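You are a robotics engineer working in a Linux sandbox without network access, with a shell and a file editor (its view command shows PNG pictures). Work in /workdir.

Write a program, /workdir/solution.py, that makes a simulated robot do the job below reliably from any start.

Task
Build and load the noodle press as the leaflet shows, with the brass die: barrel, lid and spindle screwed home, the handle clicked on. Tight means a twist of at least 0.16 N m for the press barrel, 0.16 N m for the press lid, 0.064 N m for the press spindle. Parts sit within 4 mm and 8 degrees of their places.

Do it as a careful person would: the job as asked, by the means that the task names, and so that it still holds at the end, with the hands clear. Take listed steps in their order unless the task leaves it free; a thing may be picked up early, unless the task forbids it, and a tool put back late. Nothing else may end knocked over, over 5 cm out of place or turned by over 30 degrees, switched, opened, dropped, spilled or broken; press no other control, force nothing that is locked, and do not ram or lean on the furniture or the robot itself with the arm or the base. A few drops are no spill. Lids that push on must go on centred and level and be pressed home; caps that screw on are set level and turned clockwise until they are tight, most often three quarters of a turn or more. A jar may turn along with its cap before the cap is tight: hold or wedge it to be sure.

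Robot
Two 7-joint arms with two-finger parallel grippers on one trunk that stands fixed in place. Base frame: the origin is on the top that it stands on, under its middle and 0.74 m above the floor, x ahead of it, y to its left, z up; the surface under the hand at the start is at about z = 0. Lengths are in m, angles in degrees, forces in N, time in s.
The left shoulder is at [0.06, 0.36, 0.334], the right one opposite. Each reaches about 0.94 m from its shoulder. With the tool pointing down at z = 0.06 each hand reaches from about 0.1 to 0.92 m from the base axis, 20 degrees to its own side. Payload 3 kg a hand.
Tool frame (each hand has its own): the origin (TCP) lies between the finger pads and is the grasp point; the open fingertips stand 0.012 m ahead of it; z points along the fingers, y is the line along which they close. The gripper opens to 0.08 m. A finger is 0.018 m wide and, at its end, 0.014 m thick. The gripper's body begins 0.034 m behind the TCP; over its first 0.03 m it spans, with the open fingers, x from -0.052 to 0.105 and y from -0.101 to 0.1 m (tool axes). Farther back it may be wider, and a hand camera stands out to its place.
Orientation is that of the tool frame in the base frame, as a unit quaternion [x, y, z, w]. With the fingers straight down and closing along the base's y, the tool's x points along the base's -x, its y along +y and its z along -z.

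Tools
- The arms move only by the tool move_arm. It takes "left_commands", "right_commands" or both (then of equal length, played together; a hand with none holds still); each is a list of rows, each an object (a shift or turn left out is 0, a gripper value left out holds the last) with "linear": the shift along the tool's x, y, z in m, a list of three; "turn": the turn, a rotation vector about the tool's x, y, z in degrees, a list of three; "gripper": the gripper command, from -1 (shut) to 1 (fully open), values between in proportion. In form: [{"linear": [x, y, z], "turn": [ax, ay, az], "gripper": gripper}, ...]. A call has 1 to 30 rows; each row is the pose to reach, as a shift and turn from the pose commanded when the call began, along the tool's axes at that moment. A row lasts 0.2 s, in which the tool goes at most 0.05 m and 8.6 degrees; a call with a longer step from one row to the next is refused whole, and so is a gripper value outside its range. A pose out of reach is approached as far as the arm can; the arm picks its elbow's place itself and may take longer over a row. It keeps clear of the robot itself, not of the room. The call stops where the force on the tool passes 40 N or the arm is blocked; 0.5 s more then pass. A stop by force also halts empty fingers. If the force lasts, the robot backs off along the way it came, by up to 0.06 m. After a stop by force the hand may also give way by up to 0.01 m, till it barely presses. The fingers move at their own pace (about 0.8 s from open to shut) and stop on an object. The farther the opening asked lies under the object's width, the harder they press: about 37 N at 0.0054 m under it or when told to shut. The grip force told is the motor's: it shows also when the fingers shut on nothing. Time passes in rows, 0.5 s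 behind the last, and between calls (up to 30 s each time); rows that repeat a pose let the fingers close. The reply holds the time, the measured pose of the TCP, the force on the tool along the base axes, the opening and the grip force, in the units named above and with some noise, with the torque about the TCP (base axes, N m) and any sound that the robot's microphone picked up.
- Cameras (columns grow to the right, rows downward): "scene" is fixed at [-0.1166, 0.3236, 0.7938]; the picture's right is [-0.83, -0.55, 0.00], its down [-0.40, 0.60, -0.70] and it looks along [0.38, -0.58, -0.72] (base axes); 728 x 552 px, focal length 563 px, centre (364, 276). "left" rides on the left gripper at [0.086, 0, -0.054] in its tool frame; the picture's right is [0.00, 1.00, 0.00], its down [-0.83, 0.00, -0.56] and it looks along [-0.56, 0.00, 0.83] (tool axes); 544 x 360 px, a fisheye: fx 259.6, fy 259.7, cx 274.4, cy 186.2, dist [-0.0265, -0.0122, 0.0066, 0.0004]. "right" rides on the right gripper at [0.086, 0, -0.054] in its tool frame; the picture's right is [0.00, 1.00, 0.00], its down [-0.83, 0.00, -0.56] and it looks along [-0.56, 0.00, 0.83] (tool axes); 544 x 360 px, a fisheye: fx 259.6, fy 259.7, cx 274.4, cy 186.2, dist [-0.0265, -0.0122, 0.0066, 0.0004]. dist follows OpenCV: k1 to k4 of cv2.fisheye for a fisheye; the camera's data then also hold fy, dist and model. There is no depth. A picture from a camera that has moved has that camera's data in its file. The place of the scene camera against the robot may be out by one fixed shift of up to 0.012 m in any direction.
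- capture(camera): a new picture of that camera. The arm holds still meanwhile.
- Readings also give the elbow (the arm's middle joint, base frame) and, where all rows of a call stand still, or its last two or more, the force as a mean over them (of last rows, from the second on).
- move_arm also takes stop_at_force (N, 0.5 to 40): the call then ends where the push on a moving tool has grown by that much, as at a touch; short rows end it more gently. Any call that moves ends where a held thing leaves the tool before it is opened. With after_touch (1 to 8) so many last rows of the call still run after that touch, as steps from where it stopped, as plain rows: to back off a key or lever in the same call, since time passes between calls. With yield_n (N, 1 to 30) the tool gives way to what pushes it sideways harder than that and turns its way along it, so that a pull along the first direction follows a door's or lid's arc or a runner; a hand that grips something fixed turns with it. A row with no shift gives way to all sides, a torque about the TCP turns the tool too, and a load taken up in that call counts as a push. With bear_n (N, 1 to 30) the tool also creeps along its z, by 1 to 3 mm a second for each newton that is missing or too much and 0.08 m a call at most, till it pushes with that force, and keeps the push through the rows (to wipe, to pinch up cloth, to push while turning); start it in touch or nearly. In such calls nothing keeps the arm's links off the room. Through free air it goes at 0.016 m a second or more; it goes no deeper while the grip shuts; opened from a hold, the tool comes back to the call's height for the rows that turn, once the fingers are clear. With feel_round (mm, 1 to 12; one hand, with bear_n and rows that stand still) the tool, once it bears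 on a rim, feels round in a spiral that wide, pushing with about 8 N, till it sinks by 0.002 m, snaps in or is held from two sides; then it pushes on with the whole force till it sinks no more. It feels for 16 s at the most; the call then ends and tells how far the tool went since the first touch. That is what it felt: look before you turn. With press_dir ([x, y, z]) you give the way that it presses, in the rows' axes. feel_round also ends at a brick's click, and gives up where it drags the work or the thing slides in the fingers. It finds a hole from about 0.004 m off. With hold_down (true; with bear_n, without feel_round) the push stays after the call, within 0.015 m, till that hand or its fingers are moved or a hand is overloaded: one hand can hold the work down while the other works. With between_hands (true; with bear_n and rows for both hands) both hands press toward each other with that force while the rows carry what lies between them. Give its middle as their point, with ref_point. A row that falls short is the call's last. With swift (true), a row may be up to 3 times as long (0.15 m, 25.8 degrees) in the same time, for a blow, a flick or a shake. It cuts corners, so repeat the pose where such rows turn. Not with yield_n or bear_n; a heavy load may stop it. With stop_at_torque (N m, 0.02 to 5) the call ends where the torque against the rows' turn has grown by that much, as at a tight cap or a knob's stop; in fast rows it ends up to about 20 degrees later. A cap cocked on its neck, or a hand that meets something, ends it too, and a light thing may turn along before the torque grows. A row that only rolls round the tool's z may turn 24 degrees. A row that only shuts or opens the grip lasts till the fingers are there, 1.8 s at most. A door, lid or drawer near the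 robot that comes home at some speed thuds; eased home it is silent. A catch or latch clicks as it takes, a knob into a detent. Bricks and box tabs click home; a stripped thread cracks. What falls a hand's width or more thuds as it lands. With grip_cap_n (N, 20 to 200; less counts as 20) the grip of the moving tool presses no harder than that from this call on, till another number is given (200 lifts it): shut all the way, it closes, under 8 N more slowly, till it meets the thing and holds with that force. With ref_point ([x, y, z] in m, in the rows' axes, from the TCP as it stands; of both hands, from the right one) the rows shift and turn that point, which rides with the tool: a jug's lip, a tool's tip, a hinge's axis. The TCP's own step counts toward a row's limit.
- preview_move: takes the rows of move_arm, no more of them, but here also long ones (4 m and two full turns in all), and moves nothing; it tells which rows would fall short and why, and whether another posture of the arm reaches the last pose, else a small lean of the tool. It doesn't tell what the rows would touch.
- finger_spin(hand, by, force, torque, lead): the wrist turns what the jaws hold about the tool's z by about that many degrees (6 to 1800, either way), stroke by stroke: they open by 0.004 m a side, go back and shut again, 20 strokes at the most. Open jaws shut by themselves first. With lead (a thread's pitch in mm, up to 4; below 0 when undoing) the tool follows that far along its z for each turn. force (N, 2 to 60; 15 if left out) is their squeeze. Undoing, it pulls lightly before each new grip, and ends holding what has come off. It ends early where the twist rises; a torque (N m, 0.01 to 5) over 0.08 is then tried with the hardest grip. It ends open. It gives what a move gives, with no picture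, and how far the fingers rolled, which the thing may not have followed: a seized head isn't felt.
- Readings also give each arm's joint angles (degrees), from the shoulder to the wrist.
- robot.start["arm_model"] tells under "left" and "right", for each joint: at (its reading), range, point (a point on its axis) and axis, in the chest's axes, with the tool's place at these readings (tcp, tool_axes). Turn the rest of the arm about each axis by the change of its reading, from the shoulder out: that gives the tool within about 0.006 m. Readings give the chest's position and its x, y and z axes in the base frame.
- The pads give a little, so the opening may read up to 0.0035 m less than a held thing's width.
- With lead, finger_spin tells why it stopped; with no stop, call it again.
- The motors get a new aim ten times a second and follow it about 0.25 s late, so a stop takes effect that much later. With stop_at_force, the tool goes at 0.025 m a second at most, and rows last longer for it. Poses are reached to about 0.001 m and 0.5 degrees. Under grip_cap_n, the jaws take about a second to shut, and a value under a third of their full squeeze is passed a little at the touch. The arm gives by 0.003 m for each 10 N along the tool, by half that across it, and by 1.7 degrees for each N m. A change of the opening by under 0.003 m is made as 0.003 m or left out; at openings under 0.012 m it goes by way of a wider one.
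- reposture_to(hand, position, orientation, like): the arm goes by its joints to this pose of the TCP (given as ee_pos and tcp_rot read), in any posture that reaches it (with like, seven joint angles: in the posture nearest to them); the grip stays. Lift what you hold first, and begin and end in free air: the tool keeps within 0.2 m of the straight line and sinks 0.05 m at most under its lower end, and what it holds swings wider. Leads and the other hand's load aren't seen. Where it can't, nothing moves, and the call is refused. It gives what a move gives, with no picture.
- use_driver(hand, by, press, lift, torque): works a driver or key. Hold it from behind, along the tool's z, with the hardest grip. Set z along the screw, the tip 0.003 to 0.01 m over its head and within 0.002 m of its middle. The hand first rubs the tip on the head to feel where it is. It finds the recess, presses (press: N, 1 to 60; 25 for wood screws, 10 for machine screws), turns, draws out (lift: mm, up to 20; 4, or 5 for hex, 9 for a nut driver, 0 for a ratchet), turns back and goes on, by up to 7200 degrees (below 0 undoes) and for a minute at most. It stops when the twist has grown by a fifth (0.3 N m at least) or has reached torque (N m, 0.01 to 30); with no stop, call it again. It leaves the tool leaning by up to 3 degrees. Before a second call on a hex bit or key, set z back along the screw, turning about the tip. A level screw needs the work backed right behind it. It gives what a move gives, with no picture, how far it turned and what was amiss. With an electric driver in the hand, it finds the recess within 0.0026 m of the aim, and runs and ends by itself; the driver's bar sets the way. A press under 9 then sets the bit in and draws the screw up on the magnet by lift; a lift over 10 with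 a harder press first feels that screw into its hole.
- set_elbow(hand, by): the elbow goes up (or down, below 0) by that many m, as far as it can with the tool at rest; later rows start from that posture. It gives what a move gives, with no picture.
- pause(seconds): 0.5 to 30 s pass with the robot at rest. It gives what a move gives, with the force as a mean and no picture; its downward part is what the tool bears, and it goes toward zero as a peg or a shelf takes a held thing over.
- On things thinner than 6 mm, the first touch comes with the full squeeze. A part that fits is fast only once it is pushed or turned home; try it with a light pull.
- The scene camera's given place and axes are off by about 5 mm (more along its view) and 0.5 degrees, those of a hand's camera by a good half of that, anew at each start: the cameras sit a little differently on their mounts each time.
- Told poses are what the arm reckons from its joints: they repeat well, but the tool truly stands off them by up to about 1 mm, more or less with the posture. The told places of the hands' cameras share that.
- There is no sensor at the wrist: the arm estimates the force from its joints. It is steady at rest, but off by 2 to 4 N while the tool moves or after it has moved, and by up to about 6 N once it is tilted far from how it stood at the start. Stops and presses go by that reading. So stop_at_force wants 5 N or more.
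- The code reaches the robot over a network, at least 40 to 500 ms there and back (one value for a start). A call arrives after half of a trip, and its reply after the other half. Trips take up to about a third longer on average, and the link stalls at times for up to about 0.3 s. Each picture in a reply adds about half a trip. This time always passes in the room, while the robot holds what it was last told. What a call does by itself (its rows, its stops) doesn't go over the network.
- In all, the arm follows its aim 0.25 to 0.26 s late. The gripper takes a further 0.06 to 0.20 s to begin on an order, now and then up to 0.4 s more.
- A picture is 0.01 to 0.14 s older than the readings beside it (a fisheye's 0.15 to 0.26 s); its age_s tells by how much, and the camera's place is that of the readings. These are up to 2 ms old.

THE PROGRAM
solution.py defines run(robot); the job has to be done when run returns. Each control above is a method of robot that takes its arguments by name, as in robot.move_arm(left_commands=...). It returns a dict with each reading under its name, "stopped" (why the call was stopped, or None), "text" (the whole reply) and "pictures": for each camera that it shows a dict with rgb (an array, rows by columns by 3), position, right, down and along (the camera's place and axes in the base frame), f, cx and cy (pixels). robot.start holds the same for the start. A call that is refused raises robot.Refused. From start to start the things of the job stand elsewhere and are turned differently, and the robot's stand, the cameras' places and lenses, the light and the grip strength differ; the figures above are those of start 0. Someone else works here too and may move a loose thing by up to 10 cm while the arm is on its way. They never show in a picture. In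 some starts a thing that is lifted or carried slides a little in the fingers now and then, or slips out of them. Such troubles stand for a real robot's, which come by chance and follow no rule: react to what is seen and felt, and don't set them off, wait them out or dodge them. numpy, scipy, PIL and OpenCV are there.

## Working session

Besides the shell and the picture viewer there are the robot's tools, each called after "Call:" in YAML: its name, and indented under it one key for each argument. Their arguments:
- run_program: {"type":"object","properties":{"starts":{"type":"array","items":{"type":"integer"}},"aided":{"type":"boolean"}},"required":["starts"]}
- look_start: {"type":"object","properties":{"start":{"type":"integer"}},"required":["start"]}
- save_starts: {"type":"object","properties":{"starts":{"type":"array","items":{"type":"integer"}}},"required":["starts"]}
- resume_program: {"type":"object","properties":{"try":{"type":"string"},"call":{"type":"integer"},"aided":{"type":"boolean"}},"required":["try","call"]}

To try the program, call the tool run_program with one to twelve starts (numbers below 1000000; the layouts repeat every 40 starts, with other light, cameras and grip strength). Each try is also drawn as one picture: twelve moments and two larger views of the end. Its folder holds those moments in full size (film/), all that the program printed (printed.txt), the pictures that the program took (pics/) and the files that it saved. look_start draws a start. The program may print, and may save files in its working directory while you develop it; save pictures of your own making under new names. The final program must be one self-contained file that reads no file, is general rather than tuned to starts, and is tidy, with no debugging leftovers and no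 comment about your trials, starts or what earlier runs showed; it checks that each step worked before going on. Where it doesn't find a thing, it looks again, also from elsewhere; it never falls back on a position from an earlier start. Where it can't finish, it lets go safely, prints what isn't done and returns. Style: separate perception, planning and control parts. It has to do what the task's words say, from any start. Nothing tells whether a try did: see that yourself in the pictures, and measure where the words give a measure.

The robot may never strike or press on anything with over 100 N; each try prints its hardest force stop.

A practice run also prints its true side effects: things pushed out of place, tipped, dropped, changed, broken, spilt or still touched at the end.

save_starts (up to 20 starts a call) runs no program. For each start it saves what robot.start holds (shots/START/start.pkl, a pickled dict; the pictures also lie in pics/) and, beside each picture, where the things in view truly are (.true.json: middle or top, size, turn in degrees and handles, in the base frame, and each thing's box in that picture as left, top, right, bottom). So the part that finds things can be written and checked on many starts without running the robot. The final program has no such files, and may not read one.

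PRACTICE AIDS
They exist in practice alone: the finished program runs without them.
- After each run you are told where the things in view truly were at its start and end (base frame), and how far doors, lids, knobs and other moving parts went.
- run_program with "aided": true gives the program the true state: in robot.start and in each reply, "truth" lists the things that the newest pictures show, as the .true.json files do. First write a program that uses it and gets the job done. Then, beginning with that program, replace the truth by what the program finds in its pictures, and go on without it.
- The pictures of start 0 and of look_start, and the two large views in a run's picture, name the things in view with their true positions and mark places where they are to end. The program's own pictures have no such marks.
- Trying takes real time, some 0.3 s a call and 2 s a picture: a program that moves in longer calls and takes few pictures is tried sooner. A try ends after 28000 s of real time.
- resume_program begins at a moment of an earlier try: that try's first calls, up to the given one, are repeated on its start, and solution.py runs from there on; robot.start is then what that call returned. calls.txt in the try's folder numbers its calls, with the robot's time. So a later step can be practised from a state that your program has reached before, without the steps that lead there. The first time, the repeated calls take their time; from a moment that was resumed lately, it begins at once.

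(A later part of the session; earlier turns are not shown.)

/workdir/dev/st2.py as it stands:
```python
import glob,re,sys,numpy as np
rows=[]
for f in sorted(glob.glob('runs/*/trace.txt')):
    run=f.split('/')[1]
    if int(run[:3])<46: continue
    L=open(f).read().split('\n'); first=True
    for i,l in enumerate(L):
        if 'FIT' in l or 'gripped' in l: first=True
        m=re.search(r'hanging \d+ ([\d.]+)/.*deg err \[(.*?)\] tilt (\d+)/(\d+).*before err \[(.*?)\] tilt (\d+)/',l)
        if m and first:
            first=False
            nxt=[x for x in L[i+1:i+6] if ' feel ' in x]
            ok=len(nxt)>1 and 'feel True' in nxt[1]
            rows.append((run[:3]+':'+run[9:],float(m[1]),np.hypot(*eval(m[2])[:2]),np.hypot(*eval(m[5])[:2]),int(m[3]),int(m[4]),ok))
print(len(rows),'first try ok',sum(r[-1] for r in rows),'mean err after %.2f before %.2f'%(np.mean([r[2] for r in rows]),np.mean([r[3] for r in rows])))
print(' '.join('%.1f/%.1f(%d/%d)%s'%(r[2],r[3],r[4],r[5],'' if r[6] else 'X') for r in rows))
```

```bash
cd /workdir && python3 dev/st2.py; grep -h "hanging" runs/065_start*/trace.txt | cut -c1-200 | head -20; cat dev/trace.py | sed -n 1,200p | grep -n "hanging" 
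```

```text
46 first try ok 37 mean err after 1.63 before 1.48
0.6/0.4(2/1) 1.2/0.9(4/0)X 2.7/3.3(2/0) 2.9/3.0(2/0) 1.4/2.3(1/1) 1.7/1.7(1/1) 2.6/2.5(2/1) 0.4/0.4(1/1) 2.4/1.3(2/1) 3.4/1.3(5/1)X 0.2/1.1(2/1) 2.8/3.6(1/1) 2.0/0.4(3/1) 0.9/1.0(4/0) 1.8/1.4(3/1)X 1.6/1.8(2/0) 0.3/1.6(3/1) 4.2/2.6(5/14)X 1.1/0.8(4/5) 0.5/0.7(2/1) 1.6/2.9(2/1) 1.3/0.3(3/1) 1.0/0.8(1/0) 2.5/1.1(17/10)X 0.4/0.9(5/7) 1.3/0.5(3/1)X 1.3/0.6(3/1) 2.5/2.1(1/0) 0.7/0.6(1/1) 2.6/2.8(2/1) 1.4/1.3(1/0) 3.1/2.6(1/0) 0.8/0.9(3/2) 1.6/2.1(2/1) 1.6/0.8(4/1)X 1.1/0.8(3/0)X 1.5/0.9(3/0) 0.9/2.3(6/6) 1.4/0.4(2/0) 2.5/2.8(1/0) 0.2/0.5(0/1) 2.5/2.2(2/0) 2.4/2.3(1/0) 1.8/0.7(3/1)X 2.0/2.7(1/1) 0.2/0.1(0/0)
 673.8  hanging 47 0.51/1.00 moved [-5.2, 0.6, -0.2] 3.7 deg err [1.6, 0.4, 0.5] tilt 4/1 yaw 105/16.0 gap 0.0196 (before err [-0.4, 0.7, 0.4] tilt 0/1 yaw 105/16.0)
 697.5  hanging 48 0.49/1.00 moved [-5.5, 0.8, -0.3] 4.0 deg err [1.1, -0.0, -0.5] tilt 2/2 yaw 105/15.0 gap 0.0196 (before err [-0.9, 0.2, -0.5] tilt 2/2 yaw 105/15.0)
 651.8  hanging 48 0.48/1.00 moved [-3.2, 2.2, -0.1] 2.8 deg err [0.7, 0.8, 0.2] tilt 3/0 yaw 105/14.0 gap 0.0194 (before err [-0.7, 0.3, 0.2] tilt 0/0 yaw 105/14.0)
 676.2  hanging 49 0.40/1.00 moved [3.5, 2.7, -0.1] 3.2 deg err [-1.1, 1.4, -0.1] tilt 4/2 yaw 105/15.0 gap 0.0194 (before err [-0.1, 0.1, -0.2] tilt 2/2 yaw 105/15.0)
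 708.1  hanging 49 0.54/1.00 moved [-4.3, -0.4, -0.2] 3.1 deg err [1.5, -0.1, -0.1] tilt 3/0 yaw 90/0.0 gap 0.0195 (before err [0.1, 0.9, -0.2] tilt 0/0 yaw 90/0.0)
 697.0  hanging 47 0.47/1.00 moved [-7.5, -1.5, -0.6] 5.5 deg err [0.0, -0.9, -0.3] tilt 6/6 yaw -150/120.0 gap 0.0194 (before err [-2.1, 1.0, -0.6] tilt 1/6 yaw -150/120.0)
 580.7  hanging 44 0.44/1.00 moved [-4.2, 0.5, -0.1] 3.0 deg err [-1.1, -0.9, 0.5] tilt 2/0 yaw 75/-16.0 gap 0.0195 (before err [0.3, -0.3, 0.5] tilt 1/0 yaw 75/-16.0)
 628.1  hanging 43 0.40/1.00 moved [0.7, -1.1, -0.0] 0.9 deg err [2.3, -1.1, -0.1] tilt 1/0 yaw 90/0.0 gap 0.0195 (before err [2.7, -0.9, -0.1] tilt 0/0 yaw 90/0.0)
 680.4  hanging 50 0.50/1.00 moved [0.3, 0.6, 0.8] 0.8 deg err [0.1, 0.2, 0.4] tilt 0/1 yaw 60/-150.0 gap 0.0221 (before err [-0.1, 0.5, 0.4] tilt 1/1 yaw 60/-150.0)
 609.5  hanging 42 0.43/1.00 moved [-0.1, -2.4, -0.1] 1.7 deg err [1.9, -1.6, 0.0] tilt 2/0 yaw 105/15.0 gap 0.0195 (before err [2.1, -0.7, 0.0] tilt 1/0 yaw 105/15.0)
 621.8  hanging 41 0.47/1.00 moved [0.3, -1.7, -0.0] 1.2 deg err [1.2, -2.1, 0.1] tilt 1/0 yaw 90/-60.0 gap 0.0196 (before err [1.6, -1.6, 0.1] tilt 0/0 yaw 90/-60.0)
 573.1  hanging 41 0.50/1.00 moved [-3.1, -0.9, -0.1] 2.3 deg err [1.6, -0.8, 0.4] tilt 3/1 yaw 90/0.0 gap 0.0197 (before err [0.7, 0.0, 0.3] tilt 1/1 yaw 90/0.0)
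 596.5  hanging 42 0.44/1.00 moved [-2.7, -0.0, -0.1] 1.9 deg err [1.7, -0.3, 0.3] tilt 0/3 yaw 90/0.0 gap 0.0194 (before err [0.9, 0.2, 0.3] tilt 2/3 yaw 90/0.0)
 574.1  hanging 44 0.46/1.00 moved [1.6, -0.4, 0.0] 1.2 deg err [-1.9, -0.7, 0.0] tilt 1/1 yaw 75/-16.0 gap 0.0195 (before err [-2.5, -1.0, 0.1] tilt 1/1 yaw 75/-16.0)
1004.6  hanging 79 0.61/1.00 moved [0.1, 0.3, -0.0] 0.2 deg err [0.1, 0.2, 0.7] tilt 0/0 yaw 105/14.0 gap 0.0195 (before err [0.1, 0.1, 0.7] tilt 0/0 yaw 105/14.0)
52:        _t(' '+tag,len(_LOG)-1,'%.2f/%.2f'%(r.support,r.fill),'moved',_r((d@r.pose-d@pose)[:3,3]),'%.1f deg'%angle_between(pose,r.pose),_err(n,r.pose),'gap %.4f'%v.gap,'(before %s)'%_err(n,pose) if tag=='hanging' else '')
55:for _n in('gripped','hanging','on_press'): _wrap(Finder,_n,None,_fit(_n))
```

```bash
cd /workdir && cat src/a_base.py src/b1_view.py
```

```text
"""Build and load the noodle press: die, barrel, dough, piston, lid, spindle, handle.

The file has five parts: geometry and shapes, perception (hand cameras only), planning,
control, and the job itself.  Lengths are in metres and angles in degrees.  A pose is a
4 x 4 matrix.  A part's pose has its origin in the middle of its underside and z along its axis.
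"""
from copy import copy
from dataclasses import dataclass, replace
from functools import cache, cached_property

import cv2
import numpy as np
from scipy import ndimage
from scipy.optimize import least_squares
from scipy.spatial.transform import Rotation

# =============================================================================================
# Geometry and shapes
# =============================================================================================

X, Y, UP = np.eye(3)


def unit(v):
    return v / np.maximum(np.linalg.norm(v, axis=-1, keepdims=True), 1e-12)


def turn(axis, degrees):
    return Rotation.from_rotvec(np.radians(degrees) * np.asarray(axis, float)).as_matrix()


def frame(position=(0, 0, 0), axes=None):
    pose = np.eye(4)
    pose[:3, 3] = position
    if axes is not None:
        pose[:3, :3] = axes
    return pose


def shifted(pose, offset):
    moved = np.array(pose)
    moved[..., :3, 3] += offset
    return moved


def apply(pose, points):
    """Points of a frame (or of each of a stack of frames) in the frame's parent."""
    return np.asarray(points) @ np.swapaxes(pose[..., :3, :3], -1, -2) + (
        pose[:3, 3] if pose.ndim == 2 else pose[..., None, :3, 3])


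def heading(v):
    return np.degrees(np.arctan2(v[..., 1], v[..., 0]))


def level(degrees):
    """The horizontal unit vector with this heading."""
    return np.array([np.cos(np.radians(degrees)), np.sin(np.radians(degrees)), 0.0])


def wrap(degrees, period=360.0):
    return (degrees + period / 2) % period - period / 2


def tilt_of(pose):
    return float(np.degrees(np.arccos(np.clip(pose[2, 2], -1, 1))))


def angle_between(a, b):
    return float(np.degrees(Rotation.from_matrix(a[:3, :3].T @ b[:3, :3]).magnitude()))


def distance(a, b):
    return float(np.linalg.norm(a[:3, 3] - b[:3, 3]))


def alike(a, b, metres, degrees):
    return distance(a, b) < metres and angle_between(a, b) < degrees


def hand_axes(yaw, lean=0.0):
    """Fingers down, camera looking toward `yaw`; `lean` swings the fingertips that way too."""
    return turn(UP, yaw) @ turn(Y, -lean) @ np.diag([-1.0, 1.0, -1.0])


@dataclass(frozen=True)
class Cone:
    """A solid of revolution between two points, with a radius at each."""
    start: tuple
    end: tuple
    start_radius: float
    end_radius: float

    def placed(self, pose):
        return Cone(tuple(apply(pose, self.start)), tuple(apply(pose, self.end)),
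                    self.start_radius, self.end_radius)

    def padded(self, margin):
        axis = unit(np.subtract(self.end, self.start))
        return Cone(tuple(self.start - margin * axis), tuple(self.end + margin * axis),
                    self.start_radius + margin, self.end_radius + margin)

    def clearance(self, points):
        """Roughly the signed distance of points from the surface."""
        span = np.subtract(self.end, self.start)
        length = np.linalg.norm(span)
        offset = points - self.start
        along = offset @ (span / length)
        across = np.sqrt(np.maximum(np.einsum("...i,...i", offset, offset) - along ** 2, 0))
        radius = np.interp(along, (0, length), (self.start_radius, self.end_radius))
        side, face = across - radius, np.abs(along - length / 2) - length / 2
        outside = np.hypot(np.maximum(side, 0), np.maximum(face, 0))
        return outside + np.minimum(np.maximum(side, face), 0)

    def cross_axes(self):
        axis = unit(np.subtract(self.end, self.start))
        first = unit(np.cross(axis, UP if abs(axis[2]) < 0.9 else X))
        return axis, first, np.cross(axis, first)

    def surface(self, rings=3, around=12):
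        _, first, second = self.cross_axes()
        t = np.linspace(0, 1, rings)[:, None, None]
        phi = np.linspace(0, 2 * np.pi, around, endpoint=False)[None, :, None]
        middle = (1 - t) * np.array(self.start) + t * np.array(self.end)
        radius = (1 - t) * self.start_radius + t * self.end_radius
        return (middle + radius * (np.cos(phi) * first + np.sin(phi) * second)).reshape(-1, 3)


def clearance_from(cones, points):
    """For each group of points (the last but one axis), the room to the nearest cone."""
    room = np.full(points.shape[:-2], 0.2)
    low, high = points.reshape(-1, 3).min(axis=0), points.reshape(-1, 3).max(axis=0)
    for cone in cones:
        reach = max(cone.start_radius, cone.end_radius) + 0.12
        ends = np.array([cone.start, cone.end])
        if np.all(ends.max(axis=0) + reach > low) and np.all(ends.min(axis=0) - reach < high):
            room = np.minimum(room, cone.clearance(points).min(axis=-1))
    return room


def drum(radius, bottom, top, top_radius=None, at=(0, 0)):
    return Cone((*at, bottom), (*at, top), radius, top_radius or radius)


def ring(radius, height, at=(0, 0)):
    """A circle, from its radius and height in millimetres."""
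    return drum(radius / 1000, height / 1000 - 0.0001, height / 1000, at=at)


def lathe(*profile):
    """The cones of a turned part, from its profile: pairs of radius and height in millimetres."""
    return tuple(drum(r0 / 1000, z0 / 1000, z1 / 1000, r1 / 1000)
                 for (r0, z0), (r1, z1) in zip(profile, profile[1:]) if z1 > z0)


LEGS = (0, 120, 240)


def stand_legs():
    cones = []
    for leg in LEGS:
        hip, knee, ankle = (tuple(r * level(leg) + z * UP)
                            for r, z in ((0.036, 0.056), (0.058, 0.049), (0.071, 0.004)))
        cones += [Cone(hip, knee, 0.007, 0.007), Cone(knee, ankle, 0.007, 0.007),
                  drum(0.017, 0, 0.005, at=0.078 * level(leg)[:2])]
    return tuple(cones)


def handle_grips():
    cones = []
    for way in (1, -1):
        root, swell, end = ((way * x, 0, 0.0125) for x in (0.012, 0.067, 0.074))
        cones += [Cone(root, swell, 0.007, 0.011), Cone(swell, end, 0.011, 0.0075)]
    return tuple(cones)


HUB_EDGES = (*lathe((13, 0), (13, 21), (11, 23)), ring(5.5, 0.1))


def hexagonal(radius, bottom, top):
    """The edges of a hexagonal prism, as thin rods; two of its corners lie on the x axis."""
    corners = [[tuple(radius * level(angle) + height * UP) for angle in range(0, 420, 60)]
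               for height in (bottom, top)]
    pairs = [pair for row in corners for pair in zip(row, row[1:])] + list(zip(*corners))[:6]
    return tuple(Cone(a, b, 0.0001, 0.0001) for a, b in pairs)


@dataclass(frozen=True)
class Kind:
    """What is known beforehand of a kind of thing."""
    colour: str
    solids: tuple         # a few cones that enclose it
    trim: str = ""        # a second colour, if some of it has one
    edges: tuple = ()     # the cones whose rims and flanks show in a picture, if not its solids
    plain: tuple = ()     # the cones that show its colour, if not its solids
    core: tuple = ()      # cones that hide what is behind them, but have no edges of their own
    hollow: Cone = None   # the space inside it that can be looked into
    rests: tuple = (0,)   # the angles about its x axis at which it can rest, the likeliest first
    period: int = 0       # the turn about its axis after which it looks the same; 0 if it is round
    least: float = 0.08   # the lowest score at which it counts as seen
    lookalike: float = 0.17   # the score that other things may reach which merely resemble it

    @property
    def colours(self):
        return (self.colour, self.trim) if self.trim else (self.colour,)

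    @property
    def height(self):
        return max(cone.end[2] for cone in self.solids)


KINDS = {
    "stand": Kind(
        "red", lathe((40, 55), (40, 63), (26, 63), (26, 72)) + stand_legs(),
        edges=(*lathe((39.7, 54.7), (39.7, 62.7)), ring(25.8, 72.2),
               *(ring(3.8, 7.5, 0.086 * level(leg)[:2]) for leg in LEGS)),
        plain=stand_legs(), period=120),
    "saucer": Kind("steel", lathe((40, 0), (50, 13)), edges=(ring(50, 13),)),
    "block": Kind("beech", lathe((35, 0), (35, 30))),
    "die": Kind(
        "brass", lathe((22, 0), (22, 14)), edges=lathe((21, 0), (22, 1), (22, 13), (21, 14)),
        plain=lathe((7, 12), (7, 14)), rests=(0, 90), lookalike=0.33),
    "barrel": Kind(
        "steel", lathe((29, 0), (29, 19), (25.5, 19), (25.5, 92)),
        edges=(*lathe((29, 0), (29, 19), (25.6, 19), (25.6, 91), (24.6, 92)),
               ring(22.8, 92), ring(20.8, 20), ring(26, 0.1)),
        hollow=drum(0.0228, 0.019, 0.1), rests=(92.7, 0, 180), least=0.15),
    "dough": Kind("cream", lathe((20, 0), (20, 60)), edges=lathe((20, 0.5), (20, 58.5)),
                  rests=(0, 90), least=0.15),
    "piston": Kind(
        "blue", lathe((22, 0), (22, 24)),
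        edges=lathe((19.8, 0), (21.8, 2), (21.8, 23), (20.8, 24)), rests=(0, 90)),
    "lid": Kind(
        "red", lathe((29, 0), (29, 27), (12, 27), (12, 37)),
        edges=(*lathe((28, 0), (29, 1), (29, 25.5), (27, 27.5), (12, 27.5), (12, 37)),
               ring(5.9, 37), ring(26, 0.1)),
        rests=(0, 90, 180)),
    "spindle": Kind(
        "steel", lathe((6, 0), (6, 72), (10.5, 72), (10.5, 86), (5, 86), (5, 100)),
        edges=(*lathe((5.8, 0), (5.8, 72)), *hexagonal(0.0115, 0.072, 0.086),
               *lathe((5, 86), (5, 99), (4, 100))),
        plain=lathe((6, 40), (6, 84), (10, 84), (10, 86), (5, 86), (5, 100)),
        core=lathe((10.3, 72.5), (10.3, 85.5)), rests=(86.7,), period=60, lookalike=0.2),
    "handle": Kind(
        "walnut", lathe((13, 0), (13, 23)) + handle_grips(), trim="steel",
        edges=HUB_EDGES + handle_grips(), plain=handle_grips(), rests=(0, 90, 180), period=180,
        least=0.15),
}
SHAPES = {**KINDS, "hub": Kind("steel", HUB_EDGES, core=handle_grips())}


def box_points(xs, ys, zs):
    return np.stack(np.meshgrid(xs, ys, zs), -1).reshape(-1, 3)


FINGERTIP = 0.012


def finger_bodies(opening):
    """The corners of the convex pieces of both fingers, in the tool's frame."""
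    pad = box_points((-0.009, 0.009), (0.0, 0.014), (FINGERTIP, -0.008))
    shank = np.vstack([box_points((-0.010, 0.010), (0.003, 0.017), (-0.004,)),
                       box_points((-0.011, 0.011), (0.014, 0.028), (-0.016, -0.034))])
    return [(body + opening / 2 * Y) * (1, side, 1) for body in (pad, shank) for side in (1, -1)]


def cones_of(name, pose):
    return [cone.placed(pose) for cone in KINDS[name].solids]


@cache
def surface_of(name):
    return np.vstack([cone.surface(around=24) for cone in KINDS[name].solids])


def middle_of(name, pose):
    return apply(pose, KINDS[name].height / 2 * UP)


def foot_of(name, pose):
    """The point just over the table under a thing's middle, as a list of one."""
    return np.array([[*middle_of(name, pose)[:2], 0.003]])


def on_table(name, axes, place):
    """The pose of a thing with these axes that touches the table with its middle over `place`."""
    pose = frame(axes=axes)
    lowest = apply(pose, surface_of(name))[:, 2].min()
    return shifted(pose, (*(place[:2] - middle_of(name, pose)[:2]), -lowest))


def resting(name, rest, yaw=0.0, place=(0.0, 0.0)):
    return on_table(name, turn(UP, yaw) @ turn(X, rest), place)


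def propped(name, pose):
    """Whether this is the spindle lying with one end up on something."""
    return name == "spindle" and 0.12 < abs(pose[2, 2]) < 0.9


class Trouble(Exception):
    """A step did not work out; the message says how."""


# =============================================================================================
# Perception
# =============================================================================================

# A colour is a stretch of the plane of tints (see View.tint): its two ends and its half width.
COLOURS = {
    "wood": ((-0.035, 0.07), (0.025, -0.05), 0.05),
    "red": ((0.35, 0.22), (1.15, 0.10), 0.20),
    "blue": ((-0.30, 0.50), (-0.65, 0.85), 0.16),
    "brass": ((0.12, -0.42), (0.18, -0.95), 0.12),
    "steel": ((-0.05, 0.11), (-0.13, 0.26), 0.055),
    "cream": ((-0.045, 0.065), (-0.065, 0.11), 0.035),
    "walnut": ((0.08, 0.16), (0.26, -0.12), 0.07),
    "beech": ((0.085, -0.04), (0.16, -0.23), 0.045),
}
SHADE_CAST = np.array([-0.075, 0.14], np.float32)


def likeness(tint, colour):
    """From 0 to 1, how well these tints suit the named colour."""
    start, end, width = (np.array(value, np.float32) for value in COLOURS[colour])
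    offset, span = tint - start, end - start
    along = np.clip(offset @ span / (span @ span), 0, 1)
    miss = np.linalg.norm(offset - along[..., None] * span, axis=-1)
    return np.clip(2 - 1.5 * miss / width, 0, 1)


class Eye:
    """What has been learnt about one hand camera: its true mounting, and its colour cast."""

    def __init__(self):
        self.mount = np.eye(4)
        self.wood = np.zeros(2, np.float32)


class View:
    """One picture of a hand camera."""

    def __init__(self, picture, eye, tool, gap):
        axes = np.stack([picture["right"], picture["down"], picture["along"]], axis=1)
        self.told = frame(picture["position"], Rotation.from_matrix(axes).as_matrix())
        self.eye, self.tool, self.gap = eye, tool, gap
        self.focal = np.array([picture["f"], picture["fy"]])
        self.centre = np.array([picture["cx"], picture["cy"]])
        self.lens = np.append(picture["dist"][::-1], 1.0)
        rgb = cv2.GaussianBlur(picture["rgb"].astype(np.float32), (0, 0), 0.7)
        self.chroma = np.log((rgb[..., ::2] + 6) / (rgb[..., 1:2] + 6))
        self.light = np.log(rgb.mean(axis=2) + 6)
        tone = np.log(rgb + 25)
        self.tone = np.dstack([tone.mean(axis=2), 2.5 * (tone[..., ::2] - tone[..., 1:2])])
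        rows, columns = np.indices(self.light.shape)
        self.field = np.float32(np.hypot(columns - self.centre[0], rows - self.centre[1])
                                < 0.99 * self.focal[0])
        self.free = self.field * (1 - self.hand_mask())

    @property
    def camera(self):
        return self.told @ self.eye.mount

    @cached_property
    def shine(self):
        """Log brightness, measured from that of the table's wood."""
        wood = (np.linalg.norm(self.chroma - self.eye.wood, axis=2) < 0.05) & (self.free > 0)
        return self.light - np.median(self.light[wood] if wood.any() else self.light)

    @cached_property
    def tint(self):
        """Log red/green and log blue/green, measured from the table's wood to take out the
        camera's colour cast, and without the warm cast that things have in the shade."""
        return self.chroma - self.eye.wood - np.clip(self.shine, -0.4, 0.4)[..., None] * SHADE_CAST

    def project(self, points, camera=None):
        camera = self.camera if camera is None else camera
        local = (points - camera[:3, 3]) @ camera[:3, :3]
        off_axis = np.hypot(local[..., :1], local[..., 1:2]) + 1e-12
        angle = np.minimum(np.arctan2(off_axis, local[..., 2:]), 1.5)
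        bent = angle * np.polyval(self.lens, angle ** 2)
        return self.centre + self.focal * bent * local[..., :2] / off_axis

    def cover(self, clouds, spare=0):
        """A mask of the pixels that convex bodies, given as clouds of points, take up."""
        mask = np.zeros(self.chroma.shape[:2], np.uint8)
        for cloud in clouds:
            hull = cv2.convexHull(self.project(cloud).round().astype(np.int32))
            cv2.fillConvexPoly(mask, hull, 1)
        return cv2.dilate(mask, np.ones((2 * spare + 1,) * 2, np.uint8))

    def hand_mask(self):
        bodies = [apply(self.tool, body) for body in finger_bodies(self.gap)]
        bodies += [apply(self.tool, box_points((-0.02, 0.021), (y, y + 0.02), (-0.033, -0.05)))
                   for y in np.arange(-0.1, 0.09, 0.02)]
        return self.cover(bodies, spare=3)

    def visible(self, points, pixels):
        """For each point, which of a row of pixels show it or its surroundings, not the hand."""
        local = apply(np.linalg.inv(self.tool), points)
        in_front = (local[:, :1] > 0.012) & (local[:, 2:] > -0.03)
        return np.where(in_front, sample(self.field, pixels), sample(self.free, pixels))


def sample(image, pixels):
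    """The image's values at an array of pixel positions; 0 outside it."""
    grid = pixels.reshape(-1, pixels.shape[-2], 2).astype(np.float32)
    return cv2.remap(image, grid, None, cv2.INTER_LINEAR).reshape(pixels.shape[:-1] + image.shape[2:])


def outline(cones, viewpoint):
    """Points on the rims and flanks of cones as seen from a viewpoint, and the way they run."""
    points, tangents, rims = [], [], set()
    for cone in cones:
        axis, first, second = cone.cross_axes()
        start, end = np.array(cone.start), np.array(cone.end)
        for middle, radius in ((cone.start, cone.start_radius), (cone.end, cone.end_radius)):
            if radius < 0.001 or (middle, radius) in rims:
                continue
            rims.add((middle, radius))
            phi = np.linspace(0, 2 * np.pi, max(12, int(radius * 2000)), endpoint=False)[:, None]
            spokes = np.cos(phi) * first + np.sin(phi) * second
            points.append(middle + radius * spokes)
            tangents.append(np.cross(axis, spokes))
        length, along = np.linalg.norm(end - start), (viewpoint - start) @ axis
        outward = viewpoint - start - along * axis
        radius = cone.start_radius + (cone.end_radius - cone.start_radius) * along / length
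        if length > 0.005 and np.linalg.norm(outward) > abs(radius):
            spread = np.degrees(np.arccos(radius / np.linalg.norm(outward)))
            shares = np.linspace(0, 1, int(length / 0.003) + 2)[1:-1, None]
            for spoke in (turn(axis, way * spread) @ unit(outward) for way in (1, -1)):
                foot, head = start + cone.start_radius * spoke, end + cone.end_radius * spoke
                points.append(foot + shares * (head - foot))
                tangents.append(np.tile(unit(head - foot), (len(shares), 1)))
    return np.vstack(points), np.vstack(tangents)


def in_sight(points, viewpoint, cones, hollow=None):
    """Which points no cone hides from the viewpoint; a hollow is cut out of the cones."""
    reach = np.array([0.3, 1, 2, 3.5, 5, 7, 10, 14, 19, 25, 32, 40, 50, 62, 70, 76, 92]) / 1000
    rays = points[:, None] + reach[:, None] * unit(viewpoint - points)[:, None]
    room = np.min([cone.clearance(rays) for cone in cones], axis=0)
    if hollow:
        room = np.maximum(room, -hollow.clearance(rays))
    return room.min(axis=1) > -0.0002


class Edges:
    """The edges that a view shows near the outline of a thing at a supposed pose."""

    def __init__(self, view, name, pose, reach, others=(), by_colour=True):
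        self.view, kind = view, SHAPES[name]
        viewpoint = apply(np.linalg.inv(pose), view.camera[:3, 3])
        points, tangents = outline(kind.edges or kind.solids, viewpoint)
        pixels = view.project(apply(pose, points))
        along = unit(view.project(apply(pose, points + 1e-4 * tangents)) - pixels)
        seen = in_sight(points, viewpoint, (kind.edges or kind.solids) + kind.core, kind.hollow)
        if others:
            seen &= in_sight(apply(pose, points), view.camera[:3, 3], others)
        seen &= view.visible(apply(pose, points), pixels[:, None])[:, 0] > 0.99
        self.points, self.pixels, along = points[seen], pixels[seen], along[seen]
        self.normals = along[:, ::-1] * (1, -1)
        self.offsets = self.weights = np.zeros((0, 5))
        if seen.any():
            self.search(pose, along, reach, kind.colours if by_colour else ())

    def search(self, pose, along, reach, colours):
        """Note the strongest steps across the outline that have one of the colours on a side."""
        steps = np.arange(-np.ceil(reach) - 3, np.ceil(reach) + 3.1, 0.5)
        lines = self.pixels[:, None] + steps[:, None] * self.normals[:, None]
        strips = lines + np.array([-1.5, 0, 1.5])[:, None, None, None] * along[:, None]
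        tone = sample(self.view.tone, strips).mean(axis=0)
        tint = sample(self.view.tint, strips).mean(axis=0)
        own = np.max([likeness(tint, each) for each in colours] or [np.ones(tint.shape[:-1])], axis=0)
        free = self.view.visible(apply(pose, self.points), lines)
        slope = np.linalg.norm(tone[:, 4:] - tone[:, :-4], axis=-1)
        before, peak, after = slope[:, 2:-4], slope[:, 3:-3], slope[:, 4:-2]
        weights = peak ** 2 / (peak ** 2 + 0.09 ** 2) * ((peak > before) & (peak >= after))
        weights *= (0.15 + 0.85 * np.maximum(own[:, 10:], own[:, :-10])) * free[:, 5:-5]
        offsets = steps[5:-5] + 0.25 * (before - after) / np.minimum(before - 2 * peak + after, -1e-9)
        best = np.argsort(-weights, axis=1)[:, :5]
        self.offsets = np.take_along_axis(offsets, best, 1)
        self.weights = np.take_along_axis(weights, best, 1)

    def shifts(self, pose, mount=None):
        """How far each outline point moves across the outline if the thing is at `pose`."""
        camera = None if mount is None else self.view.told @ mount
        return np.sum((self.view.project(apply(pose, self.points), camera) - self.pixels)
                      * self.normals, axis=1)


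def align(edges, shifts_at, values, reluctance=None):
    """The unknowns, each about -1 to 1, that lay the outlines onto the edges.

    With a `reluctance` to go far, all their combinations are tried first; then the nearest edges
    pull.  Returns the unknowns and the share of the outline that lies on an edge.
    """
    offsets = np.vstack([each.offsets for each in edges])
    weights = np.vstack([each.weights for each in edges])
    count, blur = len(values), 2.0
    if len(offsets) < 12:
        return values, 0.0
    slopes = np.stack([shifts_at(values + 0.01 * way) - shifts_at(values) for way in np.eye(count)], 1) * 100
    if reluctance:
        ticks = np.linspace(-1, 1, int(min(3000 ** (1 / count), 25)) | 1)
        trials = np.stack(np.meshgrid(*[ticks] * count), -1).reshape(-1, count)
        blur = max(1.0, 0.6 * (ticks[1] - ticks[0]) * np.median(np.linalg.norm(slopes, axis=1)))
        bins = np.arange(-40, 41) * blur / 2
        pull = np.max(weights[..., None] * np.exp(-0.5 * ((offsets[..., None] - bins) / blur) ** 2), 1)
        index = np.clip(np.rint(trials @ slopes.T * 2 / blur).astype(int) + 40, 0, 80)
        scores = pull[np.arange(len(pull)), index].mean(axis=1)
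        values = trials[np.argmax(scores * (1 - reluctance * np.linalg.norm(trials, axis=1)))]
    rows = np.arange(len(offsets))
    for width in np.geomspace(blur, 0.8, 7):
        misses = offsets - shifts_at(values)[:, None]
        pulls = weights * np.exp(-0.5 * (misses / width) ** 2)
        best = np.argmax(pulls, axis=1)
        weighted = slopes.T * pulls[rows, best]
        values = values + np.linalg.solve(weighted @ slopes + 4 * np.eye(count),
                                          weighted @ misses[rows, best] - 4 * values)
    misses = offsets - shifts_at(values)[:, None]
    return values, float(np.max(weights * np.exp(-0.5 * (misses / 1.2) ** 2), axis=1).mean())


def refine(name, pose, views, shifts, turns=(), pivot=None, others=()):
    """Fit a thing's outline to views.  Returns its pose and the share of the outline found.

    It may move by up to each of the vectors `shifts`, and turn about `pivot` by up to each of
    the rotation vectors `turns`.
    """
    shifts, turns = np.reshape(shifts, (-1, 3)), np.reshape(turns, (-1, 3))
    pivot = pose[:3, 3] if pivot is None else pivot
    sweep = np.linalg.norm(shifts) + 0.001 * np.linalg.norm(turns)
    support = 0.0
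    for scale in (1.0, 0.3):
        def placed(values, start=pose):
            shift, rotation = np.split(scale * values, [len(shifts)])
            return frame(pivot + shift @ shifts, turn(rotation @ turns, 1)) @ frame(-pivot) @ start

        reaches = [scale * sweep * view.focal[0] / distance(view.camera, pose) for view in views]
        edges = [Edges(view, name, pose, 2 + min(reach, 30), others)
                 for view, reach in zip(views, reaches)]
        values, support = align(
            edges, lambda values: np.concatenate([each.shifts(placed(values)) for each in edges]),
            np.zeros(len(shifts) + len(turns)), reluctance=0.03)
        pose = placed(values)
    return pose, support


def calibrate(stand, views):
    """Find the cameras' true mountings from their views of the stand.

    Returns the stand's pose, and the share of its outline that was found.
    """
    eyes = list(dict.fromkeys(view.eye for view in views))

    def unknowns(values):
        mounts = {eye: frame(0.004 * own[:3], turn(own[3:], 0.6))
                  for eye, own in zip(eyes, values[3:].reshape(-1, 6))}
        return mounts, shifted(stand, (*0.01 * values[:2], 0)) @ frame(axes=turn(UP, 2 * values[2]))

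    def shifts_at(values):
        mounts, pose = unknowns(values)
        return np.concatenate([each.shifts(pose, mounts[each.view.eye]) for each in edges])

    poses = [refine("stand", stand, [view], 0.008 * view.camera[:3, :3].T)[0] for view in views]
    edges = [Edges(view, "stand", pose, 3) for view, pose in zip(views, poses)]
    values = least_squares(lambda values: np.append(shifts_at(values), 2 * values),
                           np.zeros(3 + 6 * len(eyes)), loss="soft_l1").x
    values, support = align(edges, shifts_at, values)
    mounts, pose = unknowns(values)
    for eye in eyes:
        eye.mount = mounts[eye]
    return pose, support
```

```bash
cd /workdir && sed -n 1,320p src/c_plan.py
```

```text
# =============================================================================================
# Planning
# =============================================================================================

class Kinematics:
    """One arm's forward and inverse kinematics, for stacks of poses, from the robot's model."""

    def __init__(self, start, name):
        model, chest = start["arm_model"][name], np.array(start["chest position"])
        self.side = 1 if name == "left" else -1
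        self.at, self.limits = np.array(model["at"]), np.array(model["range"])
        self.points = np.array(model["point"]) + chest
        self.axes = unit(np.array(model["axis"]))
        self.tool = frame(np.array(model["tcp"]) + chest,
                          Rotation.from_matrix(np.array(model["tool_axes"]).T).as_matrix())
        self.shoulder = self.points[0]
        across = self.shoulder * (1, -1, 1)
        self.other_shoulder = Cone(tuple(across - 0.148 * Y), tuple(across + 0.148 * Y), 0.08, 0.08)

    def chain(self, joints):
        """The tool's poses, and a point on and the direction of every joint's axis."""
        pose = np.tile(np.eye(4), (len(joints), 1, 1))
        points, axes = [], []
        for angle, point, axis in zip((joints - self.at).T, self.points, self.axes):
            points.append(pose[:, :3, :3] @ point + pose[:, :3, 3])
            axes.append(pose[:, :3, :3] @ axis)
            step = np.tile(np.eye(4), (len(joints), 1, 1))
            step[:, :3, :3] = turn(angle[:, None] * axis, 1.0)
            step[:, :3, 3] = point - step[:, :3, :3] @ point
            pose = pose @ step
        return pose @ self.tool, np.stack(points, 1), np.stack(axes, 1)

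    def tools(self, joints):
        return self.chain(np.asarray(joints))[0]

    def solve(self, targets):
        """Joint angles with the elbow up, and how far (degrees) they keep from their limits.

        The margin is below zero where a target is out of reach.
        """
        bearing = heading(targets[:, :3, 3] - self.shoulder)
        yaw = heading(np.cross(targets[:, :3, 1], UP))
        joints = np.tile([0.0, 10.0, 0.0, 125.0, 0.0, 45.0, 0.0], (len(targets), 1))
        joints[:, 0] = -self.side * bearing
        middle = self.limits[6].mean()
        joints[:, 6] = middle + wrap(self.side * (yaw - bearing) - middle)
        for _ in range(22):
            tool, points, axes = self.chain(joints)
            twist = targets[:, :3, :3] @ np.swapaxes(tool[:, :3, :3], 1, 2)
            error = np.hstack([targets[:, :3, 3] - tool[:, :3, 3],
                               0.2 * Rotation.from_matrix(twist).as_rotvec()])
            levers = np.cross(axes, tool[:, None, :3, 3] - points)
            jacobian = np.concatenate([levers, 0.2 * axes], axis=2)
            drift = np.zeros_like(joints)
            drift[:, 2] = -0.5 * np.radians(joints[:, 2])
            gram = np.swapaxes(jacobian, 1, 2) @ jacobian + 1e-5 * np.eye(6)
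            wanted = error - np.einsum("nji,nj->ni", jacobian, drift)
            step = drift + (jacobian @ np.linalg.solve(gram, wanted[..., None]))[..., 0]
            joints = np.clip(joints + np.clip(np.degrees(step), -20, 20), *self.limits.T)
        margin = np.minimum(joints - self.limits[:, 0], self.limits[:, 1] - joints)
        margin[:, 3] = np.minimum(3 * margin[:, 3], joints[:, 3] - 40)
        return joints, np.where(np.linalg.norm(error, axis=1) < 1e-3, margin.min(axis=1), -1.0)

    def posture(self, target):
        return self.solve(target[None])[0][0]

    def links(self, joints):
        """Points along the upper arm, the forearm and the wrist."""
        tool, points, _ = self.chain(joints)
        wrist = tool[:, :3, 3] - 0.207 * tool[:, :3, 2]
        shoulder, elbow, forearm_end = points[:, 0], points[:, 3], points[:, 5]
        along = [shoulder + t * (elbow - shoulder) for t in (0, 0.33, 0.67, 1)]
        along += [elbow + t * (forearm_end - elbow) for t in (0.25, 0.5, 0.75, 1)]
        return np.stack(along + [wrist], 1)

    def forearm(self, joints, sags):
        """Points along the forearm and in the bulge at the left of its end, with the elbow let down
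        to either side by these angles."""
        tool, points, axes = self.chain(joints)
        shoulder, elbow, wrist, along = points[:, 0], points[:, 3], points[:, 5], tool[:, :3, 2]
        found = []
        for sag in sags:
            span, axis = (np.einsum("nij,nj->ni", turn(unit(wrist - shoulder), sag), each)
                          for each in (elbow - wrist, self.side * axes[:, 4]))
            aside = unit(np.cross(along, axis))
            end = tool[:, :3, 3] - 0.207 * along + 0.088 * np.cross(aside, along)
            found += [end + t * span for t in np.linspace(0, 1, 6)]
            found += [end + t * span + 0.06 * aside for t in (0, 0.2)]
        return np.stack(found, 1)

    def passing_room(self, joints):
        """How wide of the other arm's shoulder the wrist passes on its way up from these postures."""
        wrist = self.links(joints)[:, -2:]
        wrist[..., 2] = self.shoulder[2]
        return self.other_shoulder.clearance(wrist).min(axis=1)


HAND_BODY = np.vstack([
    box_points((-0.018, 0.018), np.linspace(-0.1, 0.1, 15), (-0.034,)),
    box_points((-0.009, 0, 0.009), (-0.014, 0, 0.014), (-0.034,)),
    box_points((-0.023, 0.023), np.linspace(-0.102, 0.102, 9), (-0.06, -0.11)),
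    box_points((0.0,), (-0.102, 0.102), (-0.034, -0.06, -0.085, -0.14)),
    box_points((-0.053, -0.035), (-0.018, 0, 0.018), (-0.043, -0.063, -0.083)),
    box_points((0.075,), (-0.017, 0, 0.017), (-0.058, -0.08)),
    box_points((0.094,), (-0.017, 0, 0.017), (-0.047, -0.083)),
    box_points((0.109,), (-0.017, 0, 0.017), (-0.068,)),
    box_points((0.04, 0.058), (-0.008, 0.008), (-0.075,)),
    drum(0.046, -0.19, -0.11).surface(rings=3, around=10),
])
LINK_RADIUS = 0.065
CAMERA_PLACE, CAMERA_SIGHT = np.array([0.086, 0, -0.054]), np.array([-0.56, 0, 0.83])


def finger_points(opening):
    """Points on the outside of both fingers, in the tool's frame."""
    finger = np.vstack([box_points((-0.009, 0, 0.009), (0.0, 0.014), (FINGERTIP, 0.0)),
                        box_points((-0.011, 0.011), (0.021, 0.027), (-0.014, -0.024))])
    finger[:, 1] += opening / 2
    return np.vstack([finger, finger * (1, -1, 1)])


def hand_points(opening):
    return np.vstack([HAND_BODY, finger_points(opening)])


class Scene:
    """What is known of the table: the robot's own feet, the things of the job, and clutter."""

    WALL = 0.775   # how far ahead the table ends

    def __init__(self, shoulders):
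        self.fixed = [drum(0.052, 0, 0.045), Cone((0.012, 0, 0.04), (-0.15, 0, 0.9), 0.036, 0.036),
                      Cone((-0.1, 0, 0.095), (0.072, 0, 0.095), 0.034, 0.034)]
        for x, y, _ in shoulders:
            self.fixed += [drum(0.092, 0, 0.16, at=(x, y)), drum(0.08, 0.16, 0.42, at=(x, y))]
        self.guards = [drum(0.107, 0.05, 0.16, at=(x, y)) for x, y, _ in shoulders]
        self.things = {}
        self.press = ["stand"]
        self.clutter = None

    def without(self, name):
        scene = copy(self)
        scene.things = {other: pose for other, pose in self.things.items() if other != name}
        return scene

    def on_axis(self, height, yaw=0.0):
        """An upright pose on the press's axis."""
        return frame((*self.things["stand"][:2, 3], height), turn(UP, yaw))

    def over_press(self, pose):
        return distance(pose, self.on_axis(pose[2, 3])) < 0.02

    def mount(self, name, pose):
        """Note that a part now sits on the press, as high and turned as in `pose`."""
        height = PARTS[name].home if name == "dough" else pose[2, 3]
        self.things[name] = self.on_axis(height, heading(pose[:3, 0]))
        self.press.append(name)

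    def cones(self, names):
        return [cone for name in names if name in self.things
                for cone in cones_of(name, self.things[name])]

    def clearance(self, points, without=(), guarded=True):
        """For each group of points, the room to the nearest obstacle other than the table.  The
        guards are the berth that the robot gives its own feet."""
        cones = self.fixed + self.guards * guarded
        cones += self.cones(name for name in self.things if name not in without)
        if self.clutter is None:
            unknown = points[..., 2] - Clutter.TALLEST
        else:
            unknown = self.clutter.clearance(points)
        unknown = np.minimum(unknown, self.WALL - points[..., 0])
        return np.minimum(clearance_from(cones, points), unknown.min(axis=-1))


@dataclass(frozen=True)
class Part:
    """How a part is held and where it goes.  The last heights are those of its underside."""
    width: float        # between the fingers
    bare: float         # the length of its lower end that the fingers leave free
    middles: tuple      # where along its axis it may be taken when it lies on its side
    wobble: float       # the tilt from which it still settles upright on the table
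    rim: float          # where it would catch on the rim of what takes it
    seat: float         # where the hand lets go of it
    home: float         # where it ends
    push: float         # the force with which it is set in
    pitch: float = 0.0  # of its thread, in millimetres
    torque: float = 0.0

    @property
    def thread(self):
        """The turn that takes it from its seat home."""
        return 360 * 1000 * (self.seat - self.home) / self.pitch


PARTS = {
    "die": Part(0.044, 0.006, (0.007,), 35, 0.072, 0.067, 0.067, 10),
    "barrel": Part(0.051, 0.063, (0.074, 0.058, 0.042), 8, 0.081, 0.068, 0.062, 7, 3, 0.4),
    "dough": Part(0.040, 0.046, (0.042, 0.030), 4, 0.154, 0.110, 0.081, 6),
    "piston": Part(0.044, 0.011, (0.013,), 25, 0.154, 0.144, 0.141, 10),
    "lid": Part(0.058, 0.008, (0.015,), 25, 0.154, 0.149, 0.143, 7, 3, 0.4),
    "spindle": Part(0.020, 0.068, (0.079,), 0, 0.180, 0.179, 0.167, 6, 4, 0.2),
    "handle": Part(0.026, 0.004, (), 42, 0.267, 0.254, 0.253, 14),
}
HANDLE_YAW = 90.0
GRIP_WIDTH = 0.02    # of the handle's grips, by which it is taken where its hub can't be
STARTING_TURN = 150
STUB_SLIDE = 0.027   # how much lower the spindle hangs by its stub than by its hexagon


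@dataclass
class Grasp:
    arm: object
    name: str
    tool: np.ndarray
    in_hand: np.ndarray
    width: float
    opening: float
    cost: float
    view: View = None   # of the part in the fingers, before it was lifted
    dangles: bool = False   # whether the spindle has slid down until the fingers caught its stub

    @property
    def steady(self):
        """Whether the part can be pushed into its place without swivelling between the pads."""
        offset = abs(self.in_hand[:3, 3] @ self.in_hand[:3, 0])
        return self.name != "handle" or offset < (0.04 if abs(self.in_hand[1, 2]) > 0.9 else 0.015)

    @property
    def style(self):
        """What all grasps share that hold a part in the same way but for a turn about its axis."""
        axis, place = self.in_hand[:3, 2], self.in_hand[:3, 3]
        return (self.arm.name, self.name, *np.rint(20 * axis), *np.rint(500 * place))


@dataclass
class Transfer:
    """One grasp and where it takes the part: onto the press, or to another pose on the table."""
    grasp: Grasp
    goal: np.ndarray
    rest: np.ndarray = None   # how it then comes to lie, if on the table


@dataclass
class Shove:
    """A shift of a part along the table, with the fingertips behind it or on its top."""
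    arm: object
    tool: np.ndarray
    shift: np.ndarray
    on_top: bool


class Planner:
    """Chooses arms, grasps, viewpoints and routes that keep clear of everything in the scene."""

    LEAST_ROOM = 0.003
    LEAST_MARGIN = 4.0
    HOVER = 0.06
    SHOVE_OPENING = 0.018
    HEIGHTS = np.arange(0.03, 0.43, 0.01)
    OPEN = np.array([0.42, 0.2])   # a place where the left arm has room all round

    def __init__(self, scene, arms):
        self.scene, self.arms = scene, arms
        self.failures = []   # poses at which taking or shoving a part has not worked
        self.barred = {arm: [] for arm in arms}   # tool poses that an arm has found no way to

    def doubt(self, pose):
        return sum(2 * alike(pose, failure, 0.012, 20) for failure in self.failures)

    @staticmethod
    def burden(arm):
        """The points of the hand and of what it holds, and the name of that."""
        points, grasp = hand_points(arm.gap), arm.grasp
        if grasp is None:
            return points, ()
        return np.vstack([points, apply(grasp.in_hand, surface_of(grasp.name))]), (grasp.name,)

    def room(self, arm, tools, joints, points, without=()):
        """At each pose: the room around these points of the hand and around the arm, and the
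        height of the lowest of them."""
        points, links = apply(tools, points), arm.kinematics.links(joints)[:, 5:]
        hand, rest = (np.minimum(self.scene.clearance(each, without),
                                 clearance_from([arm.kinematics.other_shoulder], each))
                      for each in (points, links))
        return (np.min([hand, rest - LINK_RADIUS + 0.02, self.elbow_room(arm, joints, (0,))], axis=0),
                np.minimum(points[..., 2].min(axis=1), links[..., 2].min(axis=1) - LINK_RADIUS))

    def elbow_room(self, arm, joints, sags=(-55, -30, 0, 30, 55)):
        """The room between the forearm and the press, wherever the arm may put its elbow."""
        forearm = arm.kinematics.forearm(joints, sags)
        return clearance_from(self.scene.cones(self.scene.press), forearm) - LINK_RADIUS - 0.01

    def rate(self, arm, tools, points, without=(), hover=HOVER, lengthwise=False):
        """The cost of working at each pose and of coming to it, from above or along the fingers;
        infinite where unfit."""
        costs = np.full(len(tools), np.inf)
        placed = apply(tools, points)
        fit = np.flatnonzero((placed[..., 2].min(axis=1) > 0.0015)
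                             & (self.scene.clearance(placed, without) > self.LEAST_ROOM))
        if len(fit):
            back = -tools[fit, :3, 2] if lengthwise else UP
            stages = np.concatenate([tools[fit], shifted(tools[fit], hover * back)])
            joints, margin = arm.kinematics.solve(stages)
            room, lowest = self.room(arm, stages, joints, points, without)
            margin, room, lowest = (values.reshape(2, -1).min(axis=0)
                                    for values in (margin, room, lowest))
            lean = np.arccos(np.clip(-tools[fit, 2, 2], -1, 1))
            elbow, wrist = joints[:len(fit), [3, 6]].T
            cost = (0.012 / np.clip(room, 1e-4, 0.03) + 12 / np.clip(margin, 0.01, 30)
                    + np.abs(wrist + 45) / 500 + np.maximum(elbow - 145, 0) / 50 + lean * (1 + lean))
            cost += np.clip(3 - arm.kinematics.passing_room(joints[:len(fit)]) / 0.03, 0, 1.5)
            cost += np.clip(1 - self.elbow_room(arm, joints[:len(fit)]) / 0.03, 0, 1.5)
            good = (room > self.LEAST_ROOM) & (margin > self.LEAST_MARGIN) & (lowest > 0.0015)
            costs[fit[good]] = cost[good]
        for pose in self.barred[arm]:
            costs += 3 * ((np.linalg.norm(tools[:, :3, 3] - pose[:3, 3], axis=1) < 0.08)
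                          & (np.sum(tools[:, :3, :3] * pose[:3, :3], axis=(1, 2)) > 2.8))
        return costs
```

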